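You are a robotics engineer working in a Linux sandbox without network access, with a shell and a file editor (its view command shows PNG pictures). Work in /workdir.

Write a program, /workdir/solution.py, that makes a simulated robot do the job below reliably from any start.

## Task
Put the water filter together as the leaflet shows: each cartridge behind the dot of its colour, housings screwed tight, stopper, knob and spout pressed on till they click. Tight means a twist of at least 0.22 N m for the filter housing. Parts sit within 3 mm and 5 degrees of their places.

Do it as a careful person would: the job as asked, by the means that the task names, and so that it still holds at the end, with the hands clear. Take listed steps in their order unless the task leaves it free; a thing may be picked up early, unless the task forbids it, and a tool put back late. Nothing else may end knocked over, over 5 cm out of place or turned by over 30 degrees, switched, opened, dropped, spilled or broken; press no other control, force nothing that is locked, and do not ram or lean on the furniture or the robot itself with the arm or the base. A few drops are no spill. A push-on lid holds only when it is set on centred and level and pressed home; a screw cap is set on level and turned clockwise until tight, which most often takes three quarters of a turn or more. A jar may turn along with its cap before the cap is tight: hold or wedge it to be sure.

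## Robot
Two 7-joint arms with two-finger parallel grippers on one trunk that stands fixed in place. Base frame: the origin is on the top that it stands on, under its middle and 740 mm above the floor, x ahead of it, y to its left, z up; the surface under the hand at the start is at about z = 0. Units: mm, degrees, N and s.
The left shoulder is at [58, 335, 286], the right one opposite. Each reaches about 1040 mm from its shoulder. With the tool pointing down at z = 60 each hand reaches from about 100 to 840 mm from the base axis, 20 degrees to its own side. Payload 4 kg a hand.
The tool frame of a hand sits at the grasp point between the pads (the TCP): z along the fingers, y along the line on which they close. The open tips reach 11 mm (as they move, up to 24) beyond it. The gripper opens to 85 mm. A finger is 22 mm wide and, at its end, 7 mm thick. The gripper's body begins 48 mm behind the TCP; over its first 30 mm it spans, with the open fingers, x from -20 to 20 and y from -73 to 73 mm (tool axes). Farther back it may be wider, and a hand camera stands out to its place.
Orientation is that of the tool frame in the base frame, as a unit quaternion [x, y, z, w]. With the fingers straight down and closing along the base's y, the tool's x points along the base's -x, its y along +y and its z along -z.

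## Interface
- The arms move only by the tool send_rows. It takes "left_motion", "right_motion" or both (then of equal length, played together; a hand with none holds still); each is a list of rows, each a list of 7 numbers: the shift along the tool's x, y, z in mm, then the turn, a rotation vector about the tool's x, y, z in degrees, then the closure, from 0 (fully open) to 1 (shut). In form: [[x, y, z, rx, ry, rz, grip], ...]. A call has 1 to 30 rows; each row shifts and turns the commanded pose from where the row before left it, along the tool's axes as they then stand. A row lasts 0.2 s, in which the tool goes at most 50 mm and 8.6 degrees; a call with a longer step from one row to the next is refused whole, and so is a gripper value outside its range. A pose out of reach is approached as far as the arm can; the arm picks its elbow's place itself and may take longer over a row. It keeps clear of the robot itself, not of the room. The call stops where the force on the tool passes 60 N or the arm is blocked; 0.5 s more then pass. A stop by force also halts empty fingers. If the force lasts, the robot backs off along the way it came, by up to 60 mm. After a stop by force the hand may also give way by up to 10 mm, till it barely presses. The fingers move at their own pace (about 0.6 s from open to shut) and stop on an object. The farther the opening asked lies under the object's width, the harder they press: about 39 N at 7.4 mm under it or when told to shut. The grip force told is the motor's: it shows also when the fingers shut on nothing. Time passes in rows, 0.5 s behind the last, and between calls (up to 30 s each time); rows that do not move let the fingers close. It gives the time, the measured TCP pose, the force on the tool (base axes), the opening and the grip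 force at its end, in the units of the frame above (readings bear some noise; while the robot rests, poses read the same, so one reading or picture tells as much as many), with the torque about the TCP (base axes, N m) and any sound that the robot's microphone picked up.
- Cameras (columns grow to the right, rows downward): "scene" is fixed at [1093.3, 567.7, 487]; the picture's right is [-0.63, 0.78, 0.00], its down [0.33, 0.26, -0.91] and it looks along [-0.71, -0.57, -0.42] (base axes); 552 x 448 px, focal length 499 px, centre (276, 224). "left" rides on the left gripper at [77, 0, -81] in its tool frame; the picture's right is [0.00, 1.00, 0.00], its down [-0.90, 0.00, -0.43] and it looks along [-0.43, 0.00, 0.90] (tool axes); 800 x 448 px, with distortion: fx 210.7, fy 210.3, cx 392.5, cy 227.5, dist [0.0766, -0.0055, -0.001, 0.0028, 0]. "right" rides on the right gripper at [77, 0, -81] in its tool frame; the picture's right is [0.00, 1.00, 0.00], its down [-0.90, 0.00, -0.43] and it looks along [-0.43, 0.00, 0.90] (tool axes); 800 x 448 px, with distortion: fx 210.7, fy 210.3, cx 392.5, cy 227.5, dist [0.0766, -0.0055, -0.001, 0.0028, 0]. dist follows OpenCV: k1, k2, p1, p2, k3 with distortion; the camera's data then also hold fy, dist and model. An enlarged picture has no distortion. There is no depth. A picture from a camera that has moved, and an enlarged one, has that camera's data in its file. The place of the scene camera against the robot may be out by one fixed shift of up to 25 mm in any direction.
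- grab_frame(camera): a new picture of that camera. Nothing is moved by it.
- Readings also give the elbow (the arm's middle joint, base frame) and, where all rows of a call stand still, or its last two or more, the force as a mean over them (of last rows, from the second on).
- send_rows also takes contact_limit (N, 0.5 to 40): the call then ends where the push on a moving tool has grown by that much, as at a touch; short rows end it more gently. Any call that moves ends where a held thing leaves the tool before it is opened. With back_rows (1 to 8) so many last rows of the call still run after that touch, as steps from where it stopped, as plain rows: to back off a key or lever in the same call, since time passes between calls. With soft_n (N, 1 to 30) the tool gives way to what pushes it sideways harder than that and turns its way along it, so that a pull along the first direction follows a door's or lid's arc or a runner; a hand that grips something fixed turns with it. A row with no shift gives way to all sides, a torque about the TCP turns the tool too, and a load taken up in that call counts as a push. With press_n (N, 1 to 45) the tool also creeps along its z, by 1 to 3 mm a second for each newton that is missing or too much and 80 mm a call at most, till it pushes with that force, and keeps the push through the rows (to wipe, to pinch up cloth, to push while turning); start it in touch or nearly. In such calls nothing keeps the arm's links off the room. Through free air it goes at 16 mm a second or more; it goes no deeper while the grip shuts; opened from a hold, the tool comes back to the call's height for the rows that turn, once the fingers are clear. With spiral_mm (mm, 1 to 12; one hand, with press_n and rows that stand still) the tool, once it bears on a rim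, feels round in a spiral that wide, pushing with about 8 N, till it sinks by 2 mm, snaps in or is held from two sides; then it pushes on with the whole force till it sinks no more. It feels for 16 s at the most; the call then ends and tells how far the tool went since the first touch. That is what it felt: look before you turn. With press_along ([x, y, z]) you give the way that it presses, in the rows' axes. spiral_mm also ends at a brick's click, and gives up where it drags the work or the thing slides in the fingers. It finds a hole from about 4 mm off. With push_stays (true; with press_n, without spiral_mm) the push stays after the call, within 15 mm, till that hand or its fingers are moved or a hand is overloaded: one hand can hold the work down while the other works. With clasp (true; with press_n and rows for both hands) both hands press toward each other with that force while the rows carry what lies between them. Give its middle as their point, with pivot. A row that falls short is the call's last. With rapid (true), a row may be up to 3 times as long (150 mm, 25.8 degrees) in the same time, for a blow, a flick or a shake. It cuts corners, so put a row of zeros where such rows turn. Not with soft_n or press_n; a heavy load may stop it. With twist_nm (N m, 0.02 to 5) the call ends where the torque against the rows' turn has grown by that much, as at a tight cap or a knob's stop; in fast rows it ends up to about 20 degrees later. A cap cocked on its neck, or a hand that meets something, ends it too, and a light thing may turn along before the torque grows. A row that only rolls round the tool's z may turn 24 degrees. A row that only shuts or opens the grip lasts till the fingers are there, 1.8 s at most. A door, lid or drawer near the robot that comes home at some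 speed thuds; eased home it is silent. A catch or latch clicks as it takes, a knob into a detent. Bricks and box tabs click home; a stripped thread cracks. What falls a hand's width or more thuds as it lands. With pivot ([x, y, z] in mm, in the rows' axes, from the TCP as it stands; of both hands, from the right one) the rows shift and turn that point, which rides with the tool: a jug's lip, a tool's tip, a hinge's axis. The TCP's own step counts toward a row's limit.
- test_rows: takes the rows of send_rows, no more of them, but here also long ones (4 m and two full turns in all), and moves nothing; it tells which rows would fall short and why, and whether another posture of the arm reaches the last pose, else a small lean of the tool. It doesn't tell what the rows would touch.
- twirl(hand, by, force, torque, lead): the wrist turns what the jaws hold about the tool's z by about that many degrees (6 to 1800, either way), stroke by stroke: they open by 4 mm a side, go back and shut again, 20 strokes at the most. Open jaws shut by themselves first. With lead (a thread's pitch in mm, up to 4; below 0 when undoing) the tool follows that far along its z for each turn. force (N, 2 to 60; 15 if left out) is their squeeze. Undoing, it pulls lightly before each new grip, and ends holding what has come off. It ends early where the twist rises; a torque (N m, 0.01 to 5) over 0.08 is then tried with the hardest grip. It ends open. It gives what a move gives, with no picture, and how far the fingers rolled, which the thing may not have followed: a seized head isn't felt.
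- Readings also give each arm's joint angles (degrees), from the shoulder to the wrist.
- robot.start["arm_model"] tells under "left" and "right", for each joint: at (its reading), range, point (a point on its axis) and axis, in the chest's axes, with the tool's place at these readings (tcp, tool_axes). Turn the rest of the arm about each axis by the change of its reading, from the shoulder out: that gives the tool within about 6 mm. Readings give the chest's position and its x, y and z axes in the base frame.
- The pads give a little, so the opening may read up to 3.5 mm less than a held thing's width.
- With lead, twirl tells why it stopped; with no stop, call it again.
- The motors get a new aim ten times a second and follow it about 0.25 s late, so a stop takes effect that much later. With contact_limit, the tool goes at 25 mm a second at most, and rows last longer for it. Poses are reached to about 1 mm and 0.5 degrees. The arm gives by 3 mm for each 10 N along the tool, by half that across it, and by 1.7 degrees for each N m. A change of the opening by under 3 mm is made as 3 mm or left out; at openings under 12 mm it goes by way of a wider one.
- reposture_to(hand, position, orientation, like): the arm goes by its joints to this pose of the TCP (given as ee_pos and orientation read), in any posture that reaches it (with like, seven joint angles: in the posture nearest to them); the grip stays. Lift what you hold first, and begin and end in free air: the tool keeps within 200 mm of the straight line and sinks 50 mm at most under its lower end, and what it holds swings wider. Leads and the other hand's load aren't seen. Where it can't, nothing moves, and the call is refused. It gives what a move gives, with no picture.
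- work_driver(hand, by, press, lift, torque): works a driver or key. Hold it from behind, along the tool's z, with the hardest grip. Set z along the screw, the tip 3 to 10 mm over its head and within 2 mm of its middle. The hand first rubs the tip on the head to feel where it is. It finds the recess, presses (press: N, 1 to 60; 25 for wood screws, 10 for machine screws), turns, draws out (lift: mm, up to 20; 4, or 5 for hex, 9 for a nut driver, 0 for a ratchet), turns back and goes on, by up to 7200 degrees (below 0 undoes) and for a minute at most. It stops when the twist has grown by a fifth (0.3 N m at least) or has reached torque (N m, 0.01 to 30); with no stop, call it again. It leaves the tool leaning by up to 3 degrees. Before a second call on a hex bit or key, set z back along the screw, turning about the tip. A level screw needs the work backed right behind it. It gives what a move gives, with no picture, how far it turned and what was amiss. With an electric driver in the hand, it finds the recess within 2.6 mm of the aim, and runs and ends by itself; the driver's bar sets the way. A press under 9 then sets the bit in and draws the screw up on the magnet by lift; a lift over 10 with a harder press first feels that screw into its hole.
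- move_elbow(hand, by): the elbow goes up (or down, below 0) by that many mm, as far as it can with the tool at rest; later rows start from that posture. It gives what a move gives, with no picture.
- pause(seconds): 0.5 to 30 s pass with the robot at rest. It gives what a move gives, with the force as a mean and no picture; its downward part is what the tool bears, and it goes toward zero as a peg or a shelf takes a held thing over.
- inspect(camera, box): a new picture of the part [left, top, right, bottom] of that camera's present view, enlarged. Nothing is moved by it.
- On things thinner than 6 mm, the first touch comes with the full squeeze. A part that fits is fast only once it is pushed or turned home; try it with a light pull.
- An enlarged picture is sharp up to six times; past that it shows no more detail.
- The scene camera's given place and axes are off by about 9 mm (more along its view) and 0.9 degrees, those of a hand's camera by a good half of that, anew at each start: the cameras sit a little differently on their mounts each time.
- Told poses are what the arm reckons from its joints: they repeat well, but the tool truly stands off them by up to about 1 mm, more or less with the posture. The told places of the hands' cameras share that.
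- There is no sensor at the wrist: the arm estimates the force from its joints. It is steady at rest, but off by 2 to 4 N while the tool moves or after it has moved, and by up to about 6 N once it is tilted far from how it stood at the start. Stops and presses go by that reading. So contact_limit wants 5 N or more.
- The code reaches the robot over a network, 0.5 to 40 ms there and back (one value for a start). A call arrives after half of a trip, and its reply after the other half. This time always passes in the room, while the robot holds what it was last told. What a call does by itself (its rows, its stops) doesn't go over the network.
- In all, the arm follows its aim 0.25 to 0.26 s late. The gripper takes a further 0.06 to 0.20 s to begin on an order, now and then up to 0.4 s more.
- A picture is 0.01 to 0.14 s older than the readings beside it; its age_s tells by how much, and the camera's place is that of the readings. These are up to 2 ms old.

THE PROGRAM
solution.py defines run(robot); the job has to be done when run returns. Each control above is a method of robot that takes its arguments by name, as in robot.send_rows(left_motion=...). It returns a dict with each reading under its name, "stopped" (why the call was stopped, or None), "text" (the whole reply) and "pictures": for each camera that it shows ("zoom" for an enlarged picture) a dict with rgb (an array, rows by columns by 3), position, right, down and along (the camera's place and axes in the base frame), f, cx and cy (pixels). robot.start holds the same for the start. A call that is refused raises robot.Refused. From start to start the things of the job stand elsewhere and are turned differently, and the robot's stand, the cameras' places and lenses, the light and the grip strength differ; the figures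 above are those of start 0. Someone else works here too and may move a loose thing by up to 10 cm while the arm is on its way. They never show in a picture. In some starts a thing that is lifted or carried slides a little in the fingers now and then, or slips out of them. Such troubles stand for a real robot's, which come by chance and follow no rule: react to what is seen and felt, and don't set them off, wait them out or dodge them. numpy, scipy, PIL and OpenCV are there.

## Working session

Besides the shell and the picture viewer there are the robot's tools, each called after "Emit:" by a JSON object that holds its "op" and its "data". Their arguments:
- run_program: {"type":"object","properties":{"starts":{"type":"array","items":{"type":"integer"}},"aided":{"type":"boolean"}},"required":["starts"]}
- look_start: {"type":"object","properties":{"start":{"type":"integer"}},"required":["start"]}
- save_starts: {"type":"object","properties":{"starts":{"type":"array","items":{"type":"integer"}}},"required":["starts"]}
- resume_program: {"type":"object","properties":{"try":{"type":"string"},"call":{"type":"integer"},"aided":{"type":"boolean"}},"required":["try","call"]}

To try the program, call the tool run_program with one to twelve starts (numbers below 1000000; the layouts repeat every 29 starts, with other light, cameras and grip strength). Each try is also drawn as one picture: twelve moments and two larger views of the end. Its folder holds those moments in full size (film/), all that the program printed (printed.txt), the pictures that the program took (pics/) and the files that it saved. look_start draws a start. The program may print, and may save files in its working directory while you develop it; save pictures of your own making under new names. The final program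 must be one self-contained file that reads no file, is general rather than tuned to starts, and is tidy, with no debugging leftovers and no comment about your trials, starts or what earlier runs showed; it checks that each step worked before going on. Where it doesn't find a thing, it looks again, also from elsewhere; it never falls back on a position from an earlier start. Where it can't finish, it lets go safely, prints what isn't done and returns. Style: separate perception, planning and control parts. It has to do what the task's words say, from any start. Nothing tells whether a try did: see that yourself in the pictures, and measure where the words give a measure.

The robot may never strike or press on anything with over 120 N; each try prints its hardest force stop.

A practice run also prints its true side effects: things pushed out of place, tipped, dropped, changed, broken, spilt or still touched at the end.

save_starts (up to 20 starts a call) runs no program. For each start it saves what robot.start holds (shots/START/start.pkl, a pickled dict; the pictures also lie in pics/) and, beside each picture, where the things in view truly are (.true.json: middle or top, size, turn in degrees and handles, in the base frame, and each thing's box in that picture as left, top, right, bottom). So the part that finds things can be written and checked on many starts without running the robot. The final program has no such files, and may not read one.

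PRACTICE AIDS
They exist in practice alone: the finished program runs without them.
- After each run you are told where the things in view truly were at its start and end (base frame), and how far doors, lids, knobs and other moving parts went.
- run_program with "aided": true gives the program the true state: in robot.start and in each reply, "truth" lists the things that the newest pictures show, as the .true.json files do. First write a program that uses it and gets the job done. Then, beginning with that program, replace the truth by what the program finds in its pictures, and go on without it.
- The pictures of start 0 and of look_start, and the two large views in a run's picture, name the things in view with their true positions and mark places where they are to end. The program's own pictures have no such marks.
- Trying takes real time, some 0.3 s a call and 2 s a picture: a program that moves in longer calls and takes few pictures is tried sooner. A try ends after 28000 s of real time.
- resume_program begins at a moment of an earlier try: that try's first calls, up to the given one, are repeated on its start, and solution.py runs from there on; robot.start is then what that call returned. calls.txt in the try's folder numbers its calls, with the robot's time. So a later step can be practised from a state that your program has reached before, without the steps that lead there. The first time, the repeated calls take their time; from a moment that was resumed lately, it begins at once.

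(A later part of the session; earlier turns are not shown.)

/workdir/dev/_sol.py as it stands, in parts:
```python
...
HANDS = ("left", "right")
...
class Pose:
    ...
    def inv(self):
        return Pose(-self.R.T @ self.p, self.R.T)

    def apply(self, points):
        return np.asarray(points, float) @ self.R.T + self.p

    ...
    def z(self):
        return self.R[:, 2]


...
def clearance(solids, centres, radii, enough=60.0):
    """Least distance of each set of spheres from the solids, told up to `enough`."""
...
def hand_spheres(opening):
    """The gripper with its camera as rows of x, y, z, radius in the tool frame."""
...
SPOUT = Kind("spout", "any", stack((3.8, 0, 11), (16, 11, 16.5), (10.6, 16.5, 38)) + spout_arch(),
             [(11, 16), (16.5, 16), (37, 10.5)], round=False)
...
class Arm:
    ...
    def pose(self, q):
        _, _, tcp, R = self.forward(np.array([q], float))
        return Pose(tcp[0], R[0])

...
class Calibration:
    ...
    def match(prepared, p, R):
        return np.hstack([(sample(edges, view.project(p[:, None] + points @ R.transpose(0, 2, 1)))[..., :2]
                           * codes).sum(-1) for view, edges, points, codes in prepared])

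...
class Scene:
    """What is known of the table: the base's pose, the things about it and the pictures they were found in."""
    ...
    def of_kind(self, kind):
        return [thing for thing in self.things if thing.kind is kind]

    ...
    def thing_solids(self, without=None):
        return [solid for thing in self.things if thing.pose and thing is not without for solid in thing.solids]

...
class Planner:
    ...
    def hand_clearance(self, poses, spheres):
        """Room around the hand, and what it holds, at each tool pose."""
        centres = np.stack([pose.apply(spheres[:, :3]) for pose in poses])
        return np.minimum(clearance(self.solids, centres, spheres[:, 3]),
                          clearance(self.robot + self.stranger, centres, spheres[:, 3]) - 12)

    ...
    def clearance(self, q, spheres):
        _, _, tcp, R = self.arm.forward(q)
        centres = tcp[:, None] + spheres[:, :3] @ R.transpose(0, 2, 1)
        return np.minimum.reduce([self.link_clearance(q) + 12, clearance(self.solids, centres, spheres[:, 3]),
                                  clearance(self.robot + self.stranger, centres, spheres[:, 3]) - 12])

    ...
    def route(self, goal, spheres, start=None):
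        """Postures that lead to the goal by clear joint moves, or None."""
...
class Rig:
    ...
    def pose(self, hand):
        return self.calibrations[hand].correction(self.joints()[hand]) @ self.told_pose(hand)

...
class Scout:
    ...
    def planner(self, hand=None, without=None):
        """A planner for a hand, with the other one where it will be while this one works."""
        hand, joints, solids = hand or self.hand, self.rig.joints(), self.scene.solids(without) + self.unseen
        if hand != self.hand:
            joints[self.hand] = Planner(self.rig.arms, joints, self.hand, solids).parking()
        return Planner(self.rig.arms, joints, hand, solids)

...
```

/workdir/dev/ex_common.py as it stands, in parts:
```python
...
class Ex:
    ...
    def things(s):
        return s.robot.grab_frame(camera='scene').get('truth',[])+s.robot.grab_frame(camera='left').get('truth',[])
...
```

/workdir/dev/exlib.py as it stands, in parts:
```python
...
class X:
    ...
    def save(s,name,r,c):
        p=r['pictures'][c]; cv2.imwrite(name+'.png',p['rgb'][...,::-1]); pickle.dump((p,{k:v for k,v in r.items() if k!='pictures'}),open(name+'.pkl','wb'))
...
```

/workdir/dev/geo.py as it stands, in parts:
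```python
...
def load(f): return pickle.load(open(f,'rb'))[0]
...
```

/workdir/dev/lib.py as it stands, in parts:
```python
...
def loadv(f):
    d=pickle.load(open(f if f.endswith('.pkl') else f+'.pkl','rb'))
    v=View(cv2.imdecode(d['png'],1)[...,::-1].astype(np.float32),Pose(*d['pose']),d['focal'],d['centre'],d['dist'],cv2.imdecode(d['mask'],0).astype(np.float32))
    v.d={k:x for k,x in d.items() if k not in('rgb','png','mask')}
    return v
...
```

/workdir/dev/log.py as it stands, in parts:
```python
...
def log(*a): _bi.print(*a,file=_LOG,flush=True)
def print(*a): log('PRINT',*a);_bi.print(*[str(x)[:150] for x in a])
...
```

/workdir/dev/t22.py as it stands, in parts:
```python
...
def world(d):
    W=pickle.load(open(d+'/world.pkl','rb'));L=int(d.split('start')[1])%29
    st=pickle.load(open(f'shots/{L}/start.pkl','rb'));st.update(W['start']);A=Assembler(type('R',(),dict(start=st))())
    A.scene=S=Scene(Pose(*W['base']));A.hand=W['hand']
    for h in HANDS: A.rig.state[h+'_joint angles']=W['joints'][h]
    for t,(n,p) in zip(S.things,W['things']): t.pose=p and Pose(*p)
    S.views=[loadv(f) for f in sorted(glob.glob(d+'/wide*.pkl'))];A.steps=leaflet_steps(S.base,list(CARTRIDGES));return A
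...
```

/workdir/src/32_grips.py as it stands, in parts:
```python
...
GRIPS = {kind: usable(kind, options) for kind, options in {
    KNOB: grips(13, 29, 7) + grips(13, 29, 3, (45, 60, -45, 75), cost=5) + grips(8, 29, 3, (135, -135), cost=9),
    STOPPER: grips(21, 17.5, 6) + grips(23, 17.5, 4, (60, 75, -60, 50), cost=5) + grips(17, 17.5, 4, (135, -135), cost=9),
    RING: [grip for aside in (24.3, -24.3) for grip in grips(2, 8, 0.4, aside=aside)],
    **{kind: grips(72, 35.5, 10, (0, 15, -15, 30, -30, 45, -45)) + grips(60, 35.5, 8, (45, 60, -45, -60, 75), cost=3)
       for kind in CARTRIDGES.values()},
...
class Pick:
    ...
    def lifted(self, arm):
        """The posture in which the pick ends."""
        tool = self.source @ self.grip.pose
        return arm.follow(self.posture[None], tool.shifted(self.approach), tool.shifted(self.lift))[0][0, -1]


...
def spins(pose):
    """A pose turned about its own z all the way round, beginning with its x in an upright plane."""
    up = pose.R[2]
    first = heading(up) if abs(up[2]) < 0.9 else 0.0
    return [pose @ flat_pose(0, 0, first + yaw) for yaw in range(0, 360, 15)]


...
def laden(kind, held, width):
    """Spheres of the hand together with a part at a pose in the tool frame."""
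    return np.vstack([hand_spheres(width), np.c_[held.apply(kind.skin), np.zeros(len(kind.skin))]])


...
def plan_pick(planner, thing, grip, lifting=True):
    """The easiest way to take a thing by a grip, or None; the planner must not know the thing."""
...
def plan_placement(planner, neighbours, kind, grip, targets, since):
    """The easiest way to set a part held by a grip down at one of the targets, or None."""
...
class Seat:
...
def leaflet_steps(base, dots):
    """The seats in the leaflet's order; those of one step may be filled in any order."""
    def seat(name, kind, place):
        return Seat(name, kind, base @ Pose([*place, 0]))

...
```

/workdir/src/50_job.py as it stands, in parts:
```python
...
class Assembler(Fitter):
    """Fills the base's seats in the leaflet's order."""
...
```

```bash
cd /workdir && sed -n 563,690p runs/029_start103/log.txt | cut -c1-210; cat src/11_kinds.py
```

```text
STATE 392
> advance spout
 > plan spout
 < plan none cpu 0
 > plan spout
 < plan none cpu 0
 > plan spout
 < plan right cost 38 gripcost 32 z[-0.0, -0.97, 0.26] open 29.3 in[  2.7 -10.3  69.2] lift[ 0.  0. 40.] q[ 62.  50.  -0.  69.  -7.  55. 127.] to [178.6 159.   17.7] cpu 2
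 > regrip spout right
    #393 781s repo l [457.6, 147.4, 532.8] F[-0.1, 0.4, -1.9] w49.7    [13, 5, -20, 64, 12, 90, 102] 
    #394 784s repo l [252.0, 328.4, 752.6] F[1.2, 0.7, -3.8] w49.7    [0, -25, 0, 50, 0, 105, 102] 
  > take spout
    #395 784s send r [251.8, -329.0, 752.9] F[1.5, 1.1, 0.4] w29.2     
    #396 787s repo r [576.2, -306.6, 861.6] F[1.7, 0.1, 2.2] w29.2    [2, 12, 0, 15, 0, 85, 127] 
    #397 790s repo r [645.6, 60.5, 491.5] F[-0.6, -0.2, 0.7] w29.2    [33, 31, 1, 42, -4, 70, 127] 
    #398 792s repo r [325.3, 242.1, 97.6] F[0.3, -0.6, 0.8] w29.2    [62, 50, 0, 69, -7, 55, 127] 
    #399 793s send r [326.9, 242.5, 96.8] F[0.9, -0.6, 0.5] w29.2     
   fit070 spout v1 q0.64 d[-0.8 -0.8  1.4] r[ 0.1 -1.2 -0.5] err[ 0.5 -0.5 -0.6] tilt 96/96 yaw -174/-174.0
    #402 794s send r [326.7, 242.7, 95.9] F[0.1, -0.5, 0.0] w29.2     
    #403 797s send r [324.5, 247.8, 48.3] F[0.4, -1.1, 0.8] w29.2 {'contact_limit': 8.0}    
    #404 798s send r [323.5, 250.8, 32.6] F[0.3, -0.6, 1.2] w29.2 {'contact_limit': 8.0}    
    #405 799s send r [324.2, 251.7, 26.7] F[0.1, 0.8, 1.2] w29.2 {'contact_limit': 8.0}    
   fit071 spout v1 q0.67 d[-1.1 -0.9 -0.3] r[-0.2  5.8 -0.2] err[ 1.8 -1.1  0.8] tilt 96/96 yaw -175/-174.0
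   fit072 spout v2 q0.54 d[0.3 0.5 0.3] r[1.  2.2 0.2] err[ 1.4 -0.6  0.6] tilt 97/96 yaw -175/-174.0
    #407 801s send r [328.4, 253.4, 27.4] F[-0.4, -0.4, 2.1] w29.7 {'contact_limit': 8.0}    
    #408 802s send r [328.8, 253.3, 27.1] F[0.8, 0.6, 1.7] w14.0     
    #409 803s send r [328.8, 253.3, 27.1] F[0.8, 0.6, 1.8] w14.0     
  > lift
    #410 805s send r [328.2, 253.2, 41.3] F[-0.5, -0.3, -0.5] w14.0 {'contact_limit': 8.0}    
    #411 806s send r [328.8, 253.1, 66.8] F[0.6, -0.1, 0.6] w14.0     
  < lift True cpu 0
  > carry
    #412 808s repo r [194.9, 220.0, 67.3] F[1.3, -1.7, -0.8] w14.0    [72, 45, -2, 88, -5, 40, 128] 
    #413 810s send r [196.7, 220.5, 68.1] F[1.1, -2.4, -0.4] w14.0     
  > lower
   fit073 spout v1 q0.21 d[-0.   1.2  1.3] r[-0. -0. -0.] err[ 0.2 -1.3 -0.3] tilt 96/95 yaw -162/-160.0
   fit074 spout v1 q0.21 d[-0.   1.2  1.3] r[-0. -0. -0.] err[ 0.2 -1.3 -0.3] tilt 96/95 yaw -162/-160.0
    #415 811s send r [196.6, 220.0, 66.1] F[1.5, -1.4, 0.5] w14.0     
    #416 812s send r [196.0, 219.8, 47.2] F[0.5, -1.2, 0.2] w14.0 {'contact_limit': 8.0}    
    #417 813s send r [196.7, 220.2, 33.8] F[1.2, 0.2, 0.1] w14.0 {'contact_limit': 8.0}    
    #418 815s send r [197.0, 220.9, 28.5] F[1.4, -0.5, 1.3] w14.0 {'contact_limit': 8.0} stopped in row 6 (right hand): TOUCH   
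  > let_go
    #419 816s send r [196.5, 220.5, 28.8] F[1.6, 0.4, 1.9] w22.8     
    #420 817s send r [197.2, 218.8, 41.1] F[0.0, -0.6, 1.4] w22.8     
    #421 818s send r [200.6, 209.5, 97.6] F[-1.4, -0.5, 0.1] w22.8     
< advance  cpu 4
STATE 421
> advance spout
 > plan spout
 < plan none cpu 0
 > plan spout
 < plan none cpu 1
 > plan spout
 < plan right cost 18 gripcost 11 z[-0.0, -0.97, -0.26] open 37 in[-7.8 23.9 65.4] lift[ 0.  0. 40.] q[85. 56. 18. 61. -3. 82. 36.] to [178.6 159.   17.7] cpu 1
 > regrip spout right
  > take spout
    #422 820s send r [200.4, 209.8, 98.2] F[-1.1, -1.1, 0.5] w36.8     
    #423 826s repo r [231.4, 180.1, 99.5] F[1.6, -1.0, 1.6] w36.8    [85, 56, 18, 61, -3, 82, 36] 
    #424 826s send r [231.4, 180.2, 99.5] F[1.5, -1.0, 1.5] w36.8     
   fit075 spout v1 q0.65 d[-2.6  1.4  0.2] r[-0.7  0.1 -1.1] err[ 1.8 -1.1  0.1] tilt 95/96 yaw -161/-160.0
    #427 827s send r [234.0, 181.5, 98.4] F[0.6, -0.5, 1.1] w36.8     
    #428 830s send r [239.7, 166.2, 55.0] F[1.9, -0.6, 3.2] w36.8 {'contact_limit': 8.0}    
    #429 832s send r [240.8, 160.7, 41.1] F[-0.6, 0.3, 2.4] w36.8 {'contact_limit': 8.0}    
    #430 833s send r [241.6, 158.1, 33.3] F[0.0, 1.1, 1.8] w36.8 {'contact_limit': 8.0}    
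   fit076 spout v1 q0.71 d[ 0.1 -0.2 -0. ] r[ 0.5  0.1 -0.2] err[ 1.8 -1.4  0. ] tilt 96/96 yaw -161/-160.0
   fit077 spout v2 q0.66 d[-0.1  0.2 -0.1] r[-0.5 -0.7  0.1] err[ 1.8 -1.1  0.1] tilt 95/96 yaw -161/-160.0
    #432 834s send r [241.8, 158.4, 33.5] F[0.5, 1.4, 3.3] w21.6     
    #433 835s send r [241.9, 158.4, 33.5] F[0.4, 1.5, 3.5] w21.6     
  > lift
    #434 838s send r [242.1, 158.8, 48.0] F[0.3, 0.8, 0.7] w21.6 {'contact_limit': 8.0}    
    #435 839s send r [242.5, 157.6, 73.3] F[1.2, 0.7, 1.3] w21.6     
  < lift True cpu 0
  > carry
    #436 840s repo r [237.3, 154.4, 74.4] F[1.3, -1.1, 0.9] w21.6    [83, 56, 18, 66, -6, 79, 28] 
    #437 841s send r [237.5, 154.2, 73.6] F[1.4, -1.0, 0.8] w21.6     
  > lower
   fit078 spout v1 q0.40 d[-0.  -0.  -1.5] r[-0. -0. -0.] err[ 0.9 -3.1  1.3] tilt 96/101 yaw -174/-174.0
   fit079 spout v1 q0.40 d[-0.  -0.  -1.5] r[-0. -0. -0.] err[ 0.9 -3.1  1.3] tilt 96/101 yaw -174/-174.0
    #439 842s send r [237.1, 155.6, 73.4] F[0.5, -1.1, 0.4] w21.6     
    #440 844s send r [237.4, 155.7, 53.4] F[1.7, 0.3, 1.6] w21.6 {'contact_limit': 8.0}    
    #441 845s send r [236.8, 155.9, 39.4] F[1.6, -1.8, 1.1] w21.6 {'contact_limit': 8.0}    
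    #442 846s send r [236.9, 156.0, 31.1] F[0.4, 0.2, 6.4] w21.6 {'contact_limit': 8.0}    
  > let_go
    #443 848s send r [236.9, 156.0, 31.0] F[1.3, 0.3, 2.4] w30.4     
    #444 849s send r [236.9, 159.9, 39.4] F[1.5, -0.9, 1.6] w30.4     
    #445 850s send r [234.1, 182.0, 97.7] F[-0.2, -0.6, 0.6] w30.4     
STATE 445
> advance spout
 > plan spout
 < plan none cpu 0
 > plan spout
 < plan none cpu 1
 > plan spout
 < plan right cost 15 gripcost 11 z[-0.0, -0.97, -0.26] open 37 in[-2.6 24.9 65.4] lift[ 0.  0. 40.] q[82. 57. 16. 57. -5. 86. 27.] to [178.6 159.   17.7] cpu 0
 > regrip spout right
  > take spout
    #446 853s send r [234.3, 181.5, 97.4] F[0.1, -0.6, 0.7] w37.3     
    #447 854s repo r [234.5, 179.1, 99.6] F[0.7, -0.1, 1.3] w37.3    [82, 57, 16, 57, -5, 86, 27] 
    #448 854s send r [234.6, 179.2, 99.5] F[0.8, 0.1, 1.3] w37.3     
   fit080 spout v1 q0.60 d[0.3 1.8 1.4] r[ 1.1 -2.9 -0.7] err[ 0.1 -2.1 -2.1] tilt 97/96 yaw -173/-174.0
    #451 855s send r [234.5, 180.5, 97.9] F[1.7, -1.2, 1.1] w37.3     
    #452 858s send r [232.8, 165.4, 53.7] F[0.1, -1.2, 2.1] w37.3 {'contact_limit': 8.0}    
    #453 860s send r [235.7, 158.9, 40.8] F[1.2, 0.1, 2.3] w37.3 {'contact_limit': 8.0}    
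    #454 861s send r [235.7, 156.5, 32.4] F[1.6, -0.6, 1.1] w37.3 {'contact_limit': 8.0}    
   fit081 spout v1 q0.73 d[-0.  -0.5 -0.5] r[0.2 3.4 0.3] err[ 0.2 -2.4 -1. ] tilt 97/96 yaw -174/-174.0
   fit082 spout v2 q0.63 d[0.  0.4 0.1] r[-0.2 -3.3 -0.3] err[ 0.1 -2.1 -1.8] tilt 97/96 yaw -173/-174.0
    #456 862s send r [235.6, 156.6, 32.4] F[2.1, -1.1, 0.6] w21.6     
    #457 863s send r [235.7, 156.7, 32.5] F[2.1, -1.1, 0.6] w21.6     
  > lift
    #458 866s send r [236.3, 157.3, 46.7] F[3.2, -1.0, -0.5] w21.6 {'contact_limit': 8.0}    
    #459 866s send r [235.7, 157.5, 72.9] F[1.8, -0.1, 0.0] w21.6     
  < lift True cpu 0
  > carry
    #460 868s repo r [237.0, 154.7, 74.0] F[1.0, -0.6, 0.5] w21.6    [81, 56, 15, 66, -4, 79, 27] 
    #461 869s send r [237.0, 154.3, 72.7] F[1.1, -0.5, 0.7] w21.6     
  > lower
   fit083 spout v1 q0.55 d[ 0.   0.1 -1. ] r[-0. -0.  0.] err[ 0.3 -3.  -2.3] tilt 96/95 yaw -174/-174.0
   fit084 spout v1 q0.55 d[ 0.   0.1 -1. ] r[-0. -0.  0.] err[ 0.3 -3.1 -2.3] tilt 96/95 yaw -174/-174.0
    #463 870s send r [238.0, 155.6, 73.8] F[0.6, 0.0, 0.5] w21.6     
    #464 871s send r [237.0, 155.6, 53.2] F[0.8, 0.6, 1.2] w21.6 {'contact_limit': 8.0}    
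    #465 872s send r [237.3, 155.5, 38.8] F[-0.3, 0.4, 0.9] w21.6 {'contact_limit': 8.0}    
    #466 874s send r [237.0, 156.4, 32.1] F[-0.6, -2.3, 7.4] w21.6 {'contact_limit': 8.0}    
  > let_go
    #467 876s send r [236.9, 156.2, 32.1] F[0.2, -0.6, 1.4] w30.4     
    #468 877s send r [236.2, 161.0, 40.3] F[1.8, 0.2, 2.2] w30.4     
    #469 878s send r [234.1, 180.6, 97.8] F[1.1, -2.1, 0.8] w30.4     
STATE 469
> advance spout

@dataclass(eq=False)
class Kind:
    """Shape and colour of a thing in its own frame: origin under its middle, z up as it is mounted."""
    name: str
    colour: str
    solids: list
    rims: list = ()         # circles about z that show as edges: (z, radius)
    reversible: bool = False
    round: bool = True

    @cached_property
    def skin(self):
        """Points all over a thing made of cylinders."""
        def rims(solid):
            outer = circle(solid.half[0], 4 + int(solid.half[0] / 3.5))
            return np.vstack([outer, circle(solid.bore, 30)]) if solid.bore > 0 else outer

        return np.vstack([solid.pose.apply(rims(solid) + EZ * z) for solid in self.solids
                          for z in np.linspace(-1, 1, 2 + int(solid.half[2] / 12)) * solid.half[2]])

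    @cached_property
    def middle(self):
        return np.average([solid.pose.p for solid in self.solids], 0, [np.prod(solid.half) for solid in self.solids])

    @cached_property
    def hull(self):
        """Points on the thing that span it."""
        square = np.array([[1, 1, 0], [1, -1, 0], [-1, -1, 0], [-1, 1, 0]])
        return np.vstack([solid.pose.apply(((circle(1, 12) if solid.round else square) + EZ * end) * solid.half)
                          for solid in self.solids for end in (-1, 1)])


def stack(*discs):
    """Cylinders about z from (radius, bottom, top)."""
    return [rod(EZ * bottom, EZ * top, radius) for radius, bottom, top in discs]


ARCH_RADIUS, ARCH_HEIGHT = 22.2, 97.8


def spout_arch():
    bends = np.radians(np.arange(0, 181, 36))
    arch = ARCH_RADIUS * np.c_[1 - np.cos(bends), 0 * bends, np.sin(bends)] + ARCH_HEIGHT * EZ
    line = [[0, 0, 38], *arch, [2 * ARCH_RADIUS, 0, 85]]
    return [rod(a, b, 4.6) for a, b in zip(line, line[1:])]


KNOB = Kind("knob", "grey", stack((14.5, 0, 19), (12.8, 19, 21)), [(0, 14.5), (18.7, 14.3), (21, 12.1), (0, 3.6)])
STOPPER = Kind("stopper", "red", stack((3.8, 0, 11), (8.9, 11, 27.6), (7.6, 27.6, 29)),
               [(11, 8.9), (27.6, 8.6), (29, 7.2)])
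RING = Kind("ring", "red", [rod([0, 0, 0], [0, 0, 4], 28.1, 22.3)],
            [(z, radius) for z in (0.7, 3.3) for radius in (28.0, 22.4)], True)
CARTRIDGES = {colour: Kind(colour + " cartridge", colour, stack((17.8, 0, 88)),
                           [(0, 17.9), (88, 17.9), (0, 7.5), (88, 7.5), (0.6, 5.3), (87.4, 5.3)], True)
              for colour in ("white", "black", "orange")}
HOUSING = Kind("housing", "blue", stack((28.6, 0, 17), (26.3, 17, 107), (16.4, 107, 123.5)),
               [(0, 28.6), (16.6, 28.6), (0, 22.6), (102, 26.6), (106.2, 26.4), (107.8, 25), (123.8, 15.3)])
SPOUT = Kind("spout", "any", stack((3.8, 0, 11), (16, 11, 16.5), (10.6, 16.5, 38)) + spout_arch(),
             [(11, 16), (16.5, 16), (37, 10.5)], round=False)
BLOCK = Kind("block", "wood", [Solid(Pose([0, 0, 11]), (60, 35, 11))], round=False)
BOARD = Kind("board", "wood", [Solid(Pose([0, 0, 4]), (115, 40, 4))]
             + [Solid(Pose([0, y, 12.5]), (105, 2.5, 4.5)) for y in (-12, 12)], round=False)
LEAFLET = Kind("leaflet", "white", [Solid(Pose([0, 0, 0], turn(EX, -27)) @ Pose([0, 1, 148.5]), (210, 1, 148.5))],
               round=False)
KIT = [LEAFLET, BLOCK, BOARD, *[HOUSING] * 3, *CARTRIDGES.values(), *[RING] * 3, STOPPER, SPOUT, KNOB]

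# What holds a part at the start, and at which height.
HOLDERS = {RING: (BOARD, 17.0), STOPPER: (BLOCK, 11.0), SPOUT: (BLOCK, 11.0)}

# Heights of a part's foot on the base: where it may first touch, where it is let go or fastened from, where it ends.
LEVELS = {KNOB: (41.0, 31.0, 30.0), STOPPER: (30.0, 20.0, 19.0), SPOUT: (30.0, 20.0, 19.0), RING: (46.0, 44.0, 30.0),
          HOUSING: (132.0, 40.0, 34.0), **{kind: (60.0, 44.0, 44.0) for kind in CARTRIDGES.values()}}
```

```bash
cd /workdir && python3 -c "
from PIL import Image
im=Image.open('runs/029_start103/film.png');print(im.size)
"; ls runs/029_start103/film | head -20; ls runs/029_start103/pics | wc -l;  ls runs/029_start103/pics | tail -5
```

```text
(1280, 1000)
00_0s.png
01_43s.png
02_87s.png
03_142s.png
04_180s.png
05_226s.png
06_315s.png
07_389s.png
08_482s.png
09_774s.png
10_1057s.png
11_1214s.png
282
744_zoom.png
749_zoom.json
749_zoom.png
757_zoom.json
757_zoom.png
```

```bash
cd /workdir && cat src/31_world.py && cat dev/t22.py && cat src/21_base.py | head -60
```

```text
# ======================================================================
# Planning: obstacles, postures and routes
# ======================================================================

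FREE_AIR = 24.0


class Planner:
    """Finds clear postures and routes for one arm among solids, the other arm standing still."""

    def __init__(self, arms, joints, hand, solids):
        self.arm, self.now, self.solids = arms[hand], joints[hand], solids
        other = other_hand(hand)
        points, _, tcp, R = (v[0] for v in arms[other].forward(joints[other][None]))
        self.robot = [rod(arm.shoulder * [1, 1, 0], arm.shoulder + 55 * EZ, 56) for arm in arms.values()]
        self.stranger = [self.robot[HANDS.index(other)], rod(points[1], points[3], 66), rod(points[3], points[5], 62),
                         Solid(Pose(points[3]), (62, 62, 62)), Solid(Pose(points[5]), (55, 55, 55)),
                         Solid(Pose(tcp, R) @ Pose([28, 0, -140]), (80, 76, 166))]

    def hand_clearance(self, poses, spheres):
        """Room around the hand, and what it holds, at each tool pose."""
        centres = np.stack([pose.apply(spheres[:, :3]) for pose in poses])
        return np.minimum(clearance(self.solids, centres, spheres[:, 3]),
                          clearance(self.robot + self.stranger, centres, spheres[:, 3]) - 12)

    def link_clearance(self, q):
        """Room around the arm's links, less what their rough shapes may be off by."""
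        points, _, tcp, R = self.arm.forward(q)
        shoulder, elbow, wrist = points[:, 1], points[:, 3], points[:, 5]
        flange = tcp - 200 * R[..., 2]
        centres = np.stack([shoulder + s * (elbow - shoulder) for s in (0.3, 0.45, 0.6, 0.75, 0.88, 1)]
                           + [elbow + s * (wrist - elbow) for s in (0.2, 0.4, 0.6, 0.8, 1)]
                           + [wrist + s * (flange - wrist) for s in (0.5, 1)], 1)
        radii = np.array([52, 50, 50, 52, 58, 64, 56, 50, 46, 48, 56, 50, 46], float)
        least = clearance(self.solids + self.stranger, centres, radii)
        return np.minimum(least, clearance(self.robot, centres[:, 8:], radii[8:])) - 10

    def clearance(self, q, spheres):
        _, _, tcp, R = self.arm.forward(q)
        centres = tcp[:, None] + spheres[:, :3] @ R.transpose(0, 2, 1)
        return np.minimum.reduce([self.link_clearance(q) + 12, clearance(self.solids, centres, spheres[:, 3]),
                                  clearance(self.robot + self.stranger, centres, spheres[:, 3]) - 12])

    def effort(self, q, since):
        """About the seconds it takes to go from one posture to others."""
        change = np.abs(q - since)
        return change[..., :6].max(-1) / 20 + change[..., 6] / 100

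    def posture(self, poses, since=None, margin=6.0):
        """Best (cost, posture) at the first pose from which straight moves lead through the rest."""
        q = self.arm.postures(poses[0])
        if not len(q):
            return None
        since = self.now if since is None else since
        near, error = self.arm.settle(since[None], poses[0].p, poses[0].R, rounds=12)
        q = np.vstack([q, near[error < 1]])
        path, fine = q[:, None], np.ones(len(q), bool)
        for start, end in zip(poses, poses[1:]):
            more, keeps_up = self.arm.follow(path[:, -1], start, end)
            path, fine = np.concatenate([path, more], 1), fine & keeps_up
        limits = self.arm.margin(path).min(1)
        fine &= limits > margin
        if not fine.any():
            return None
        path, limits = path[fine], limits[fine]
        room = self.link_clearance(path.reshape(-1, 7)).reshape(path.shape[:2]).min(1)
        elbow = self.arm.forward(path[:, 0])[0][:, 3, 2]
        cost = (self.effort(path[:, 0], since) + np.maximum(25 - limits, 0) / 3 + np.maximum(35 - room, 0) / 4
                + (710 - elbow) / 60 + np.maximum(15 - np.abs(path[..., 5]).min(1), 0) / 3)
        cost[room < 4] = np.inf
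        best = cost.argmin()
        return (cost[best], path[best, 0]) if np.isfinite(cost[best]) else None

    def sweep(self, a, b):
        """Postures along a move by the joints, close enough to test for collisions."""
        change = np.abs(b - a)
        steps = int(max(change[:4].max() / 1.2, change[4:6].max() / 2.5, change[6] / 8)) + 2
        return np.linspace(a, b, steps)

    def waypoints(self, ends):
        """Postures that tend to lie on the way between two: lifted, drawn back, or folded high over the shoulder."""
        nodes = []
        for q in ends:
            pose = self.arm.pose(q)
            outward = unit(pose.p * [1, 1, 0])
            nodes += [q, np.array([q[0], 12, 0, 75, 0, 93, q[6]]), np.array([q[0], 12, 0, 15, 0, 85, q[6]])]
            for shift in (EZ * 50, EZ * 120, EZ * 220, -pose.z * 70, (outward + EZ) * 90):
                path, keeps_up = self.arm.follow(q[None], pose, pose.shifted(shift))
                nodes += list(path[keeps_up, -1])
        return np.array([[*q[:6], roll] for q in nodes for roll in ends[:, 6]])

    def reachable(self, q, start):
        """Which postures the robot would take when asked: not at a limit, not with the tool staying where it is."""
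        stays = np.linalg.norm(self.arm.forward(q)[2] - self.arm.pose(start).p, axis=1) < 15
        return (self.arm.margin(q) > 4) & ~(stays & (np.abs(q - start)[:, :6].max(1) > 8))

    def route(self, goal, spheres, start=None):
        """Postures that lead to the goal by clear joint moves, or None."""
        ends = np.array([self.now if start is None else start, goal])
        least = self.clearance(ends, spheres).min() - 2
        for need in sorted({min(22.0, least), min(11.0, least)}, reverse=True):
            chance, nodes, blocked, passed = np.random.default_rng(0), ends, set(), set()
            for spread in (0, 15, 40, None):
                path = self.search(nodes, spheres, need, blocked, passed)
                if path or spread is None:
                    break
                fresh = chance.normal(chance.choice(nodes, 50), spread) if spread else self.waypoints(ends)
                nodes = np.vstack([nodes, fresh[self.reachable(fresh, ends[0]) & (self.clearance(fresh, spheres) >= need)]])
            if path:
                return path
        return None

    def search(self, nodes, spheres, need, blocked, passed):
        """Shortest way from node 0 to node 1; a move is tested only once it lies on such a way."""
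        cost = self.effort(nodes[:, None], nodes) + 0.8
        for edge in blocked:
            cost[edge] = cost[edge[::-1]] = np.inf
        for _ in range(80):
            _, before = dijkstra(cost, indices=0, return_predecessors=True)
            if before[1] < 0:
                return None
            way = [1]
            while way[0] != 0:
                way.insert(0, before[way[0]])
            for edge in zip(way, way[1:]):
                if edge not in passed:
                    sweep = self.sweep(*nodes[list(edge)])
                    if any(self.clearance(part, spheres).min() < need for part in (sweep[::6], sweep)):
                        blocked.add(edge)
                        cost[edge] = cost[edge[::-1]] = np.inf
                        break
                    passed.add(edge)
            else:
                return list(nodes[way[1:]])
        return None

    def way_out(self, tool, spheres, directions, least):
        """A straight move into free air, as (shift, least room on the way), or None."""
        steps, least = np.r_[0, 7, 14, 21, np.arange(30, 261, 10)], max(least, 1)
        for direction in directions:
            room = self.hand_clearance([tool.shifted(direction * step) for step in steps], spheres)
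            free = np.flatnonzero((room > np.clip(room.max() - 3, FREE_AIR / 2, FREE_AIR)) & (steps >= least))
            if len(free) and room[1:free[0] + 1].min() > min(room[0], 1.5) - 0.5:
                return direction * steps[free[0]], room[1:free[0] + 1].min()
        return None

    def best_view(self, tools):
        """The tool pose in free air that is easiest to take, as (posture, pose), or None."""
        room = self.hand_clearance(tools, hand_spheres(FULL_OPENING))
        options = [(self.posture([tool]), tool) for tool, clear in zip(tools, room > FREE_AIR) if clear]
        options = [(found[0] + angle_between(tool.z, -EZ) / 10, found[1], tool) for found, tool in options if found]
        return min(options, key=lambda option: option[0])[1:] if options else None

    def parking(self):
        """A posture that holds the hand high over its own shoulder, out of the other arm's way."""
        q = np.array([[swing, -25, 0, 50, 0, 105, roll] for swing in (0, 10, -10)
                      for roll in (self.now[6].clip(-150, 150), 0, 90, -90, 150)], float)
        return q[self.clearance(q, hand_spheres(FULL_OPENING)).clip(max=20).argmax()]
import sys;sys.path.insert(0,'dev')
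from dbg import *
def world(d):
    W=pickle.load(open(d+'/world.pkl','rb'));L=int(d.split('start')[1])%29
    st=pickle.load(open(f'shots/{L}/start.pkl','rb'));st.update(W['start']);A=Assembler(type('R',(),dict(start=st))())
    A.scene=S=Scene(Pose(*W['base']));A.hand=W['hand']
    for h in HANDS: A.rig.state[h+'_joint angles']=W['joints'][h]
    for t,(n,p) in zip(S.things,W['things']): t.pose=p and Pose(*p)
    S.views=[loadv(f) for f in sorted(glob.glob(d+'/wide*.pkl'))];A.steps=leaflet_steps(S.base,list(CARTRIDGES));return A
if __name__=='__main__':
    A=world('runs/019_start103');S=A.scene;t=S.of_kind(SPOUT)[0];b=S.of_kind(BLOCK)[0];print(t.pose.p,t.pose.R,b.pose.local(t.pose.apply([[0,0,z] for z in(0,14,32,62,85,120)])))
    v=best_views(S.views,t.middle)[:2];ims=[]
    for x in v:
        im=draw(x,SPOUT,t.pose);draw(x,BLOCK,b.pose,im,(0,0,255));c=x.project(t.middle).astype(int);ims.append(cv2.resize(np.pad(im,((80,80),(80,80),(0,0)))[c[1]+20:c[1]+140,c[0]+20:c[0]+140],None,fx=3.5,fy=3.5))
    cv2.imwrite('dev/o/m.png',np.hstack(ims))
    P=A.planner('left',t)
    R=[(P.hand_clearance([t.pose@g.pose],hand_spheres(g.opening))[0],P.hand_clearance([t.pose@g.pose],hand_spheres(g.width))[0],(t.pose@g.pose).z[2],g.width,g.opening,g.pose.p[2]) for g in GRIPS[SPOUT] if (t.pose@g.pose).z[2]<-.5]
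    print(np.array(sorted(R,key=lambda r:-min(r[:2]))[:8]))

# ======================================================================
# Perception: the filter's base and the cameras' true places
# ======================================================================

def base_template(step):
    """The base from above in grey: white deck, dark surround, bosses and marks."""
    x, y = np.meshgrid(np.arange(-184, 184.1, step), np.arange(-84, 84.1, step))
    image = np.where((abs(x) < BASE_HALF[0]) & (abs(y) < BASE_HALF[1]), 220.0, 70.0)
    for (cx, cy), radius in [(boss, 23) for boss in BOSSES] + MARKS:
        image[np.hypot(x - cx, y - cy) < radius] = 120 if radius != MARKS[0][1] else 140
    return cv2.GaussianBlur(image.astype(np.float32), (0, 0), 0.7)


def match_base(view, around, reach, yaws, step):
    """Best match of the base near a pose, as (score, pose)."""
    template, grey = base_template(step), view.rgb.min(2)
    half = np.array([184, 84]) + reach
    best = (-1.0, None)
    for yaw in yaws:
        frame = around @ flat_pose(0, 0, yaw)
        scores = cv2.matchTemplate(view.plan(frame.raised(DECK), half, step, grey), template,
                                   cv2.TM_CCOEFF_NORMED)
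        _, score, _, place = cv2.minMaxLoc(scores)
        if score > best[0]:
            best = (score, frame @ flat_pose(*(np.array(place) * step - reach), 0))
    return best


def find_base(views):
    """Rough pose of the base from wide views, or None."""
    score, pose = max((match_base(view, flat_pose(420, 0, 0), 320, range(0, 360, 5), 4) for view in views),
                      key=lambda match: match[0])
    return pose if score > 0.7 else None


def measure_mark(view, centre, radius):
    """Pixel of the middle of a round mark on the deck, or None."""
    spokes, grey = circle(1, 60), view.rgb[..., 1:].sum(2)
    for reach in (4.5, 2.5, 1.5):
        radii = radius + np.arange(-reach, reach, 0.1)
        points = centre + spokes[:, None] * radii[:, None]
        if not view.sees(points).all():
            return None
        rise = gaussian_filter1d(sample(grey, view.project(points)), 3, axis=1, order=1, mode="nearest")
        rim = spokes[:, :2] * radii[rise.argmax(1), None]
        fit = least_squares(lambda c: np.linalg.norm(rim - c[:2], axis=1) - c[2], [0, 0, radius],
                            loss="cauchy", f_scale=0.25)
        centre = centre + [*fit.x[:2], 0]
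    if np.median(abs(fit.fun)) > 0.25 or abs(fit.x[2] - radius) > 0.8:
        return None
    return view.project(centre)


def sight_marks(view, base, search):
    """The base's round marks that a view shows, as rows of their place on the base and their pixel."""
    score, seen = match_base(view, base, 30, np.arange(-4, 4.1, 1), 2) if search else (1, base)
    marks = [(np.array([*mark, DECK + 0.3]), radius) for mark, radius in MARKS if score > 0.55]
    found = [(mark, measure_mark(view, seen.apply(mark), radius)) for mark, radius in marks]
    return np.array([[*mark, *pixel] for mark, pixel in found if pixel is not None]).reshape(-1, 5)
```

```bash
cd /workdir && python3 -c "
from PIL import Image
im=Image.open('runs/029_start103/film/10_1057s.png');print(im.size);im.thumbnail((700,700));im.save('dev/o/m.png')
"
```

```text
(640, 400)
```

View /workdir/dev/o/m.png

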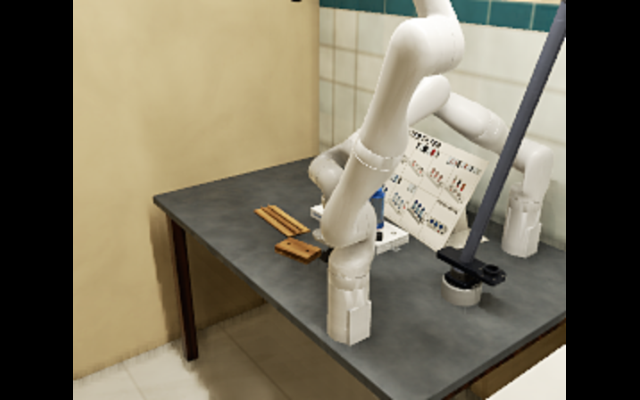

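```bash
cd /workdir && cat dev/dbg.py && cat > dev/t26.py <<'E'
import sys;sys.path.insert(0,'dev')
from dbg import *
import re,ast
def state(d,call,joints=None):
    d='runs/'+d;W=pickle.load(open(d+'/world.pkl','rb'))
    S=[pickle.load(open(f,'rb')) for f in glob.glob(d+'/state*.pkl')];st=next(x['start'] for x in S if x['start'])
    A=Assembler(type('R',(),dict(start=st))());A.scene=sc=Scene(Pose(*W['base']));sc.views=[loadv(f) for f in glob.glob(d+'/wide*.pkl')]
    s=pickle.load(open(f'{d}/state{call}.pkl','rb'));A.hand=s['hand'];A.rig.closure=s['closure']
    for t,(p,m) in zip(sc.things,s['things']): t.pose,t.mounted=p and Pose(*p),m
    A.steps=leaflet_steps(sc.base,[n.split()[0] for n,_,_ in s['seats'][5:8]]);A.last_seen={sc.things[i]:p for i,p in s['last'].items()}
    for x,(n,p,a) in zip(sum(A.steps,[]),s['seats']): x.part,x.attempts=p and sc.things[p],max(a-1,0)
    A.rig.state=dict(A.rig.state)
    for h in HANDS: A.rig.state[h+'_joint angles']=[0,-25,0,50,0,105,100]
    for l in open(d+'/log.txt'):
        m=re.match(r'\s+#(\d+) \S+ repo (\w).*(\[[-\d, ]+\])',l)
        if m and int(m[1])<=call: A.rig.state[{'l':'left','r':'right'}[m[2]]+'_joint angles']=eval(m[3])
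    return A
if __name__=='__main__':
    A=state('029_start103',445);S=A.scene;t=S.of_kind(SPOUT)[0];seat=A.steps[-1][0]
    print(t.pose.p,t.pose.R.round(2),seat.loose.p,seat.loose.R.round(2),[(x.kind.name,x.pose.p.round()) for x in S.things])
    for h in HANDS:
        P=A.planner(h,t)
        for g in GRIPS[SPOUT]:
            if g.width<15 or g.opening<36: continue
            pk=plan_pick(P,t,g)
            if not pk: continue
            r=[plan_placement(P,S.thing_solids(t),SPOUT,g,T,pk.posture) for T in ([seat.loose],spins(seat.loose))]
            tool=seat.loose@g.pose
            print(h,g.pose.z.round(2),'pick %.0f'%pk.cost,[x and round(x.cost) for x in r],'room',P.hand_clearance([tool],hand_spheres(30)).round(1),clearance(S.thing_solids(t),seat.loose.apply(SPOUT.skin),0.0).round(1),
                  bool(P.route(pk.posture,hand_spheres(g.opening))),[x and bool(P.route(x.posture,laden(SPOUT,g.pose.inv(),g.width),pk.lifted(P.arm))) for x in r])
E
python3 dev/t26.py
```

```text
import sys;sys.path.insert(0,'/workdir/dev')
from mock import *
import collections
def why_pick(A,thing,hand,grips=None):
    P=A.planner(hand,thing)
    for grip in grips or GRIPS[thing.kind]:
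        src=lookalikes(thing.kind,thing.pose);tools=[s@grip.pose for s in src];loaded=laden(thing.kind,grip.pose.inv(),grip.width);c=collections.Counter()
        for tool,f in zip(tools,fitting(P,tools,(grip.opening,grip.width))):
            if tool.z[2]>-.5: c['steep']+=1;continue
            if not f: c['fit']+=1;continue
            wi=P.way_out(tool,hand_spheres(grip.opening),[-tool.z],70)
            if not wi: c['in']+=1;continue
            wu=P.way_out(tool,loaded,[EZ,*unit(circle(0.4,6)+EZ)],40)
            if not wu: c['up']+=1;continue
            if not len(P.arm.postures(tool)): c['reach']+=1;continue
            c['OK' if P.posture([tool.shifted(wi[0]),tool,tool.shifted(wu[0])]) else 'posture']+=1
        c.pop('steep',0)
        if c and grip.opening>grip.width+10: print(hand,'grip',grip.pose.p.round(),grip.pose.z.round(1),dict(c))
def top(A,name='dev/o/m.png',extra=()):
    im=np.full((560,640,3),255,np.uint8);f=lambda p:np.c_[(p[...,0]+150)*.5,(560-p[...,1])*.5].astype(np.int32)
    for s in A.scene.solids()[3:]+[rod(a.shoulder*[1,1,0],a.shoulder,56) for a in A.rig.arms.values()]:
        k=Kind('','',[s]);cv2.polylines(im,[cv2.convexHull(f(k.hull))],True,(0,0,0),1)
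    for a,b in(([-2000,BACK_WALL],[2000,BACK_WALL]),([SIDE_WALL,-2000],[SIDE_WALL,2000])): cv2.polylines(im,[f(A.scene.base.apply([[*a,0],[*b,0]]))],False,(0,0,255),1)
    return im
if __name__=='__main__':
    ims=[]
    for n in sys.argv[1:]:
        A=state(n);seat=min(A.open_seats(),key=lambda s:-s.attempts);print('==',n,seat.name,A.hand,{h:q.round().tolist() for h,q in A.rig.joints().items()},'tool',A.tool.p,A.tool.z);ims.append(top(A))
        if A.hold:
            h=A.hold;P=A.planner(without=h.thing);sp=laden(h.thing.kind,h.pose,h.grip.width);print('held clearance',P.clearance(P.now[None],sp),P.link_clearance(P.now[None]),h.grip.pose.z);continue
        for t in A.scene.of_kind(seat.kind):
            if not t.mounted:
                print(t.middle,t.pose.z)
                for hand in HANDS: why_pick(A,t,hand)
    mont(ims,'dev/o/m.png',3,.7)
def why_place(A,thing,hand,grip,targets):
    P=A.planner(hand,thing);kind=thing.kind;nb=A.scene.thing_solids(thing);c=collections.Counter()
    tools=[t@grip.pose for t in targets];loaded=laden(kind,grip.pose.inv(),grip.width)
    for target,tool,f in zip(targets,tools,fitting(P,tools,(grip.width+9,grip.width))):
        if not f: c['fit']+=1;continue
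        if clearance(nb,target.apply(kind.skin),0.)<-1: c['nb %.1f'%clearance(nb,target.apply(kind.skin),0.)]+=1;continue
        c['OK' if plan_placement(P,nb,kind,grip,[target],P.now) else 'other']+=1
    print(hand,grip.pose.z.round(1),dict(c))
[241.42 115.15  17.67] [[-0.99 -0.01 -0.1 ]
 [-0.1   0.1   0.99]
 [-0.    0.99 -0.1 ]] [315.02 -62.54  20.03] [[-1.  0.  0.]
 [-0. -1.  0.]
 [ 0.  0.  1.]] [('leaflet', array([ 384., -152.,    1.])), ('block', array([428., 213.,   0.])), ('board', array([637., 137.,   0.])), ('housing', array([475., -49.,  34.])), ('housing', array([565., -49.,  34.])), ('housing', array([385., -49.,  34.])), ('white cartridge', array([565., -49.,  44.])), ('black cartridge', array([475., -49.,  44.])), ('orange cartridge', array([385., -49.,  44.])), ('ring', array([565., -49.,  30.])), ('ring', array([475., -49.,  30.])), ('ring', array([385., -49.,  30.])), ('stopper', array([520.,   9.,  19.])), ('spout', array([241., 115.,  18.])), ('knob', array([315.,   1.,  30.]))]
right [-0.   -0.97 -0.26] pick 15 [None, None] room [-36.1] 26.9 True [None, None]
right [ 0.25 -0.93 -0.26] pick 20 [None, None] room [-30.7] 26.9 True [None, None]
```

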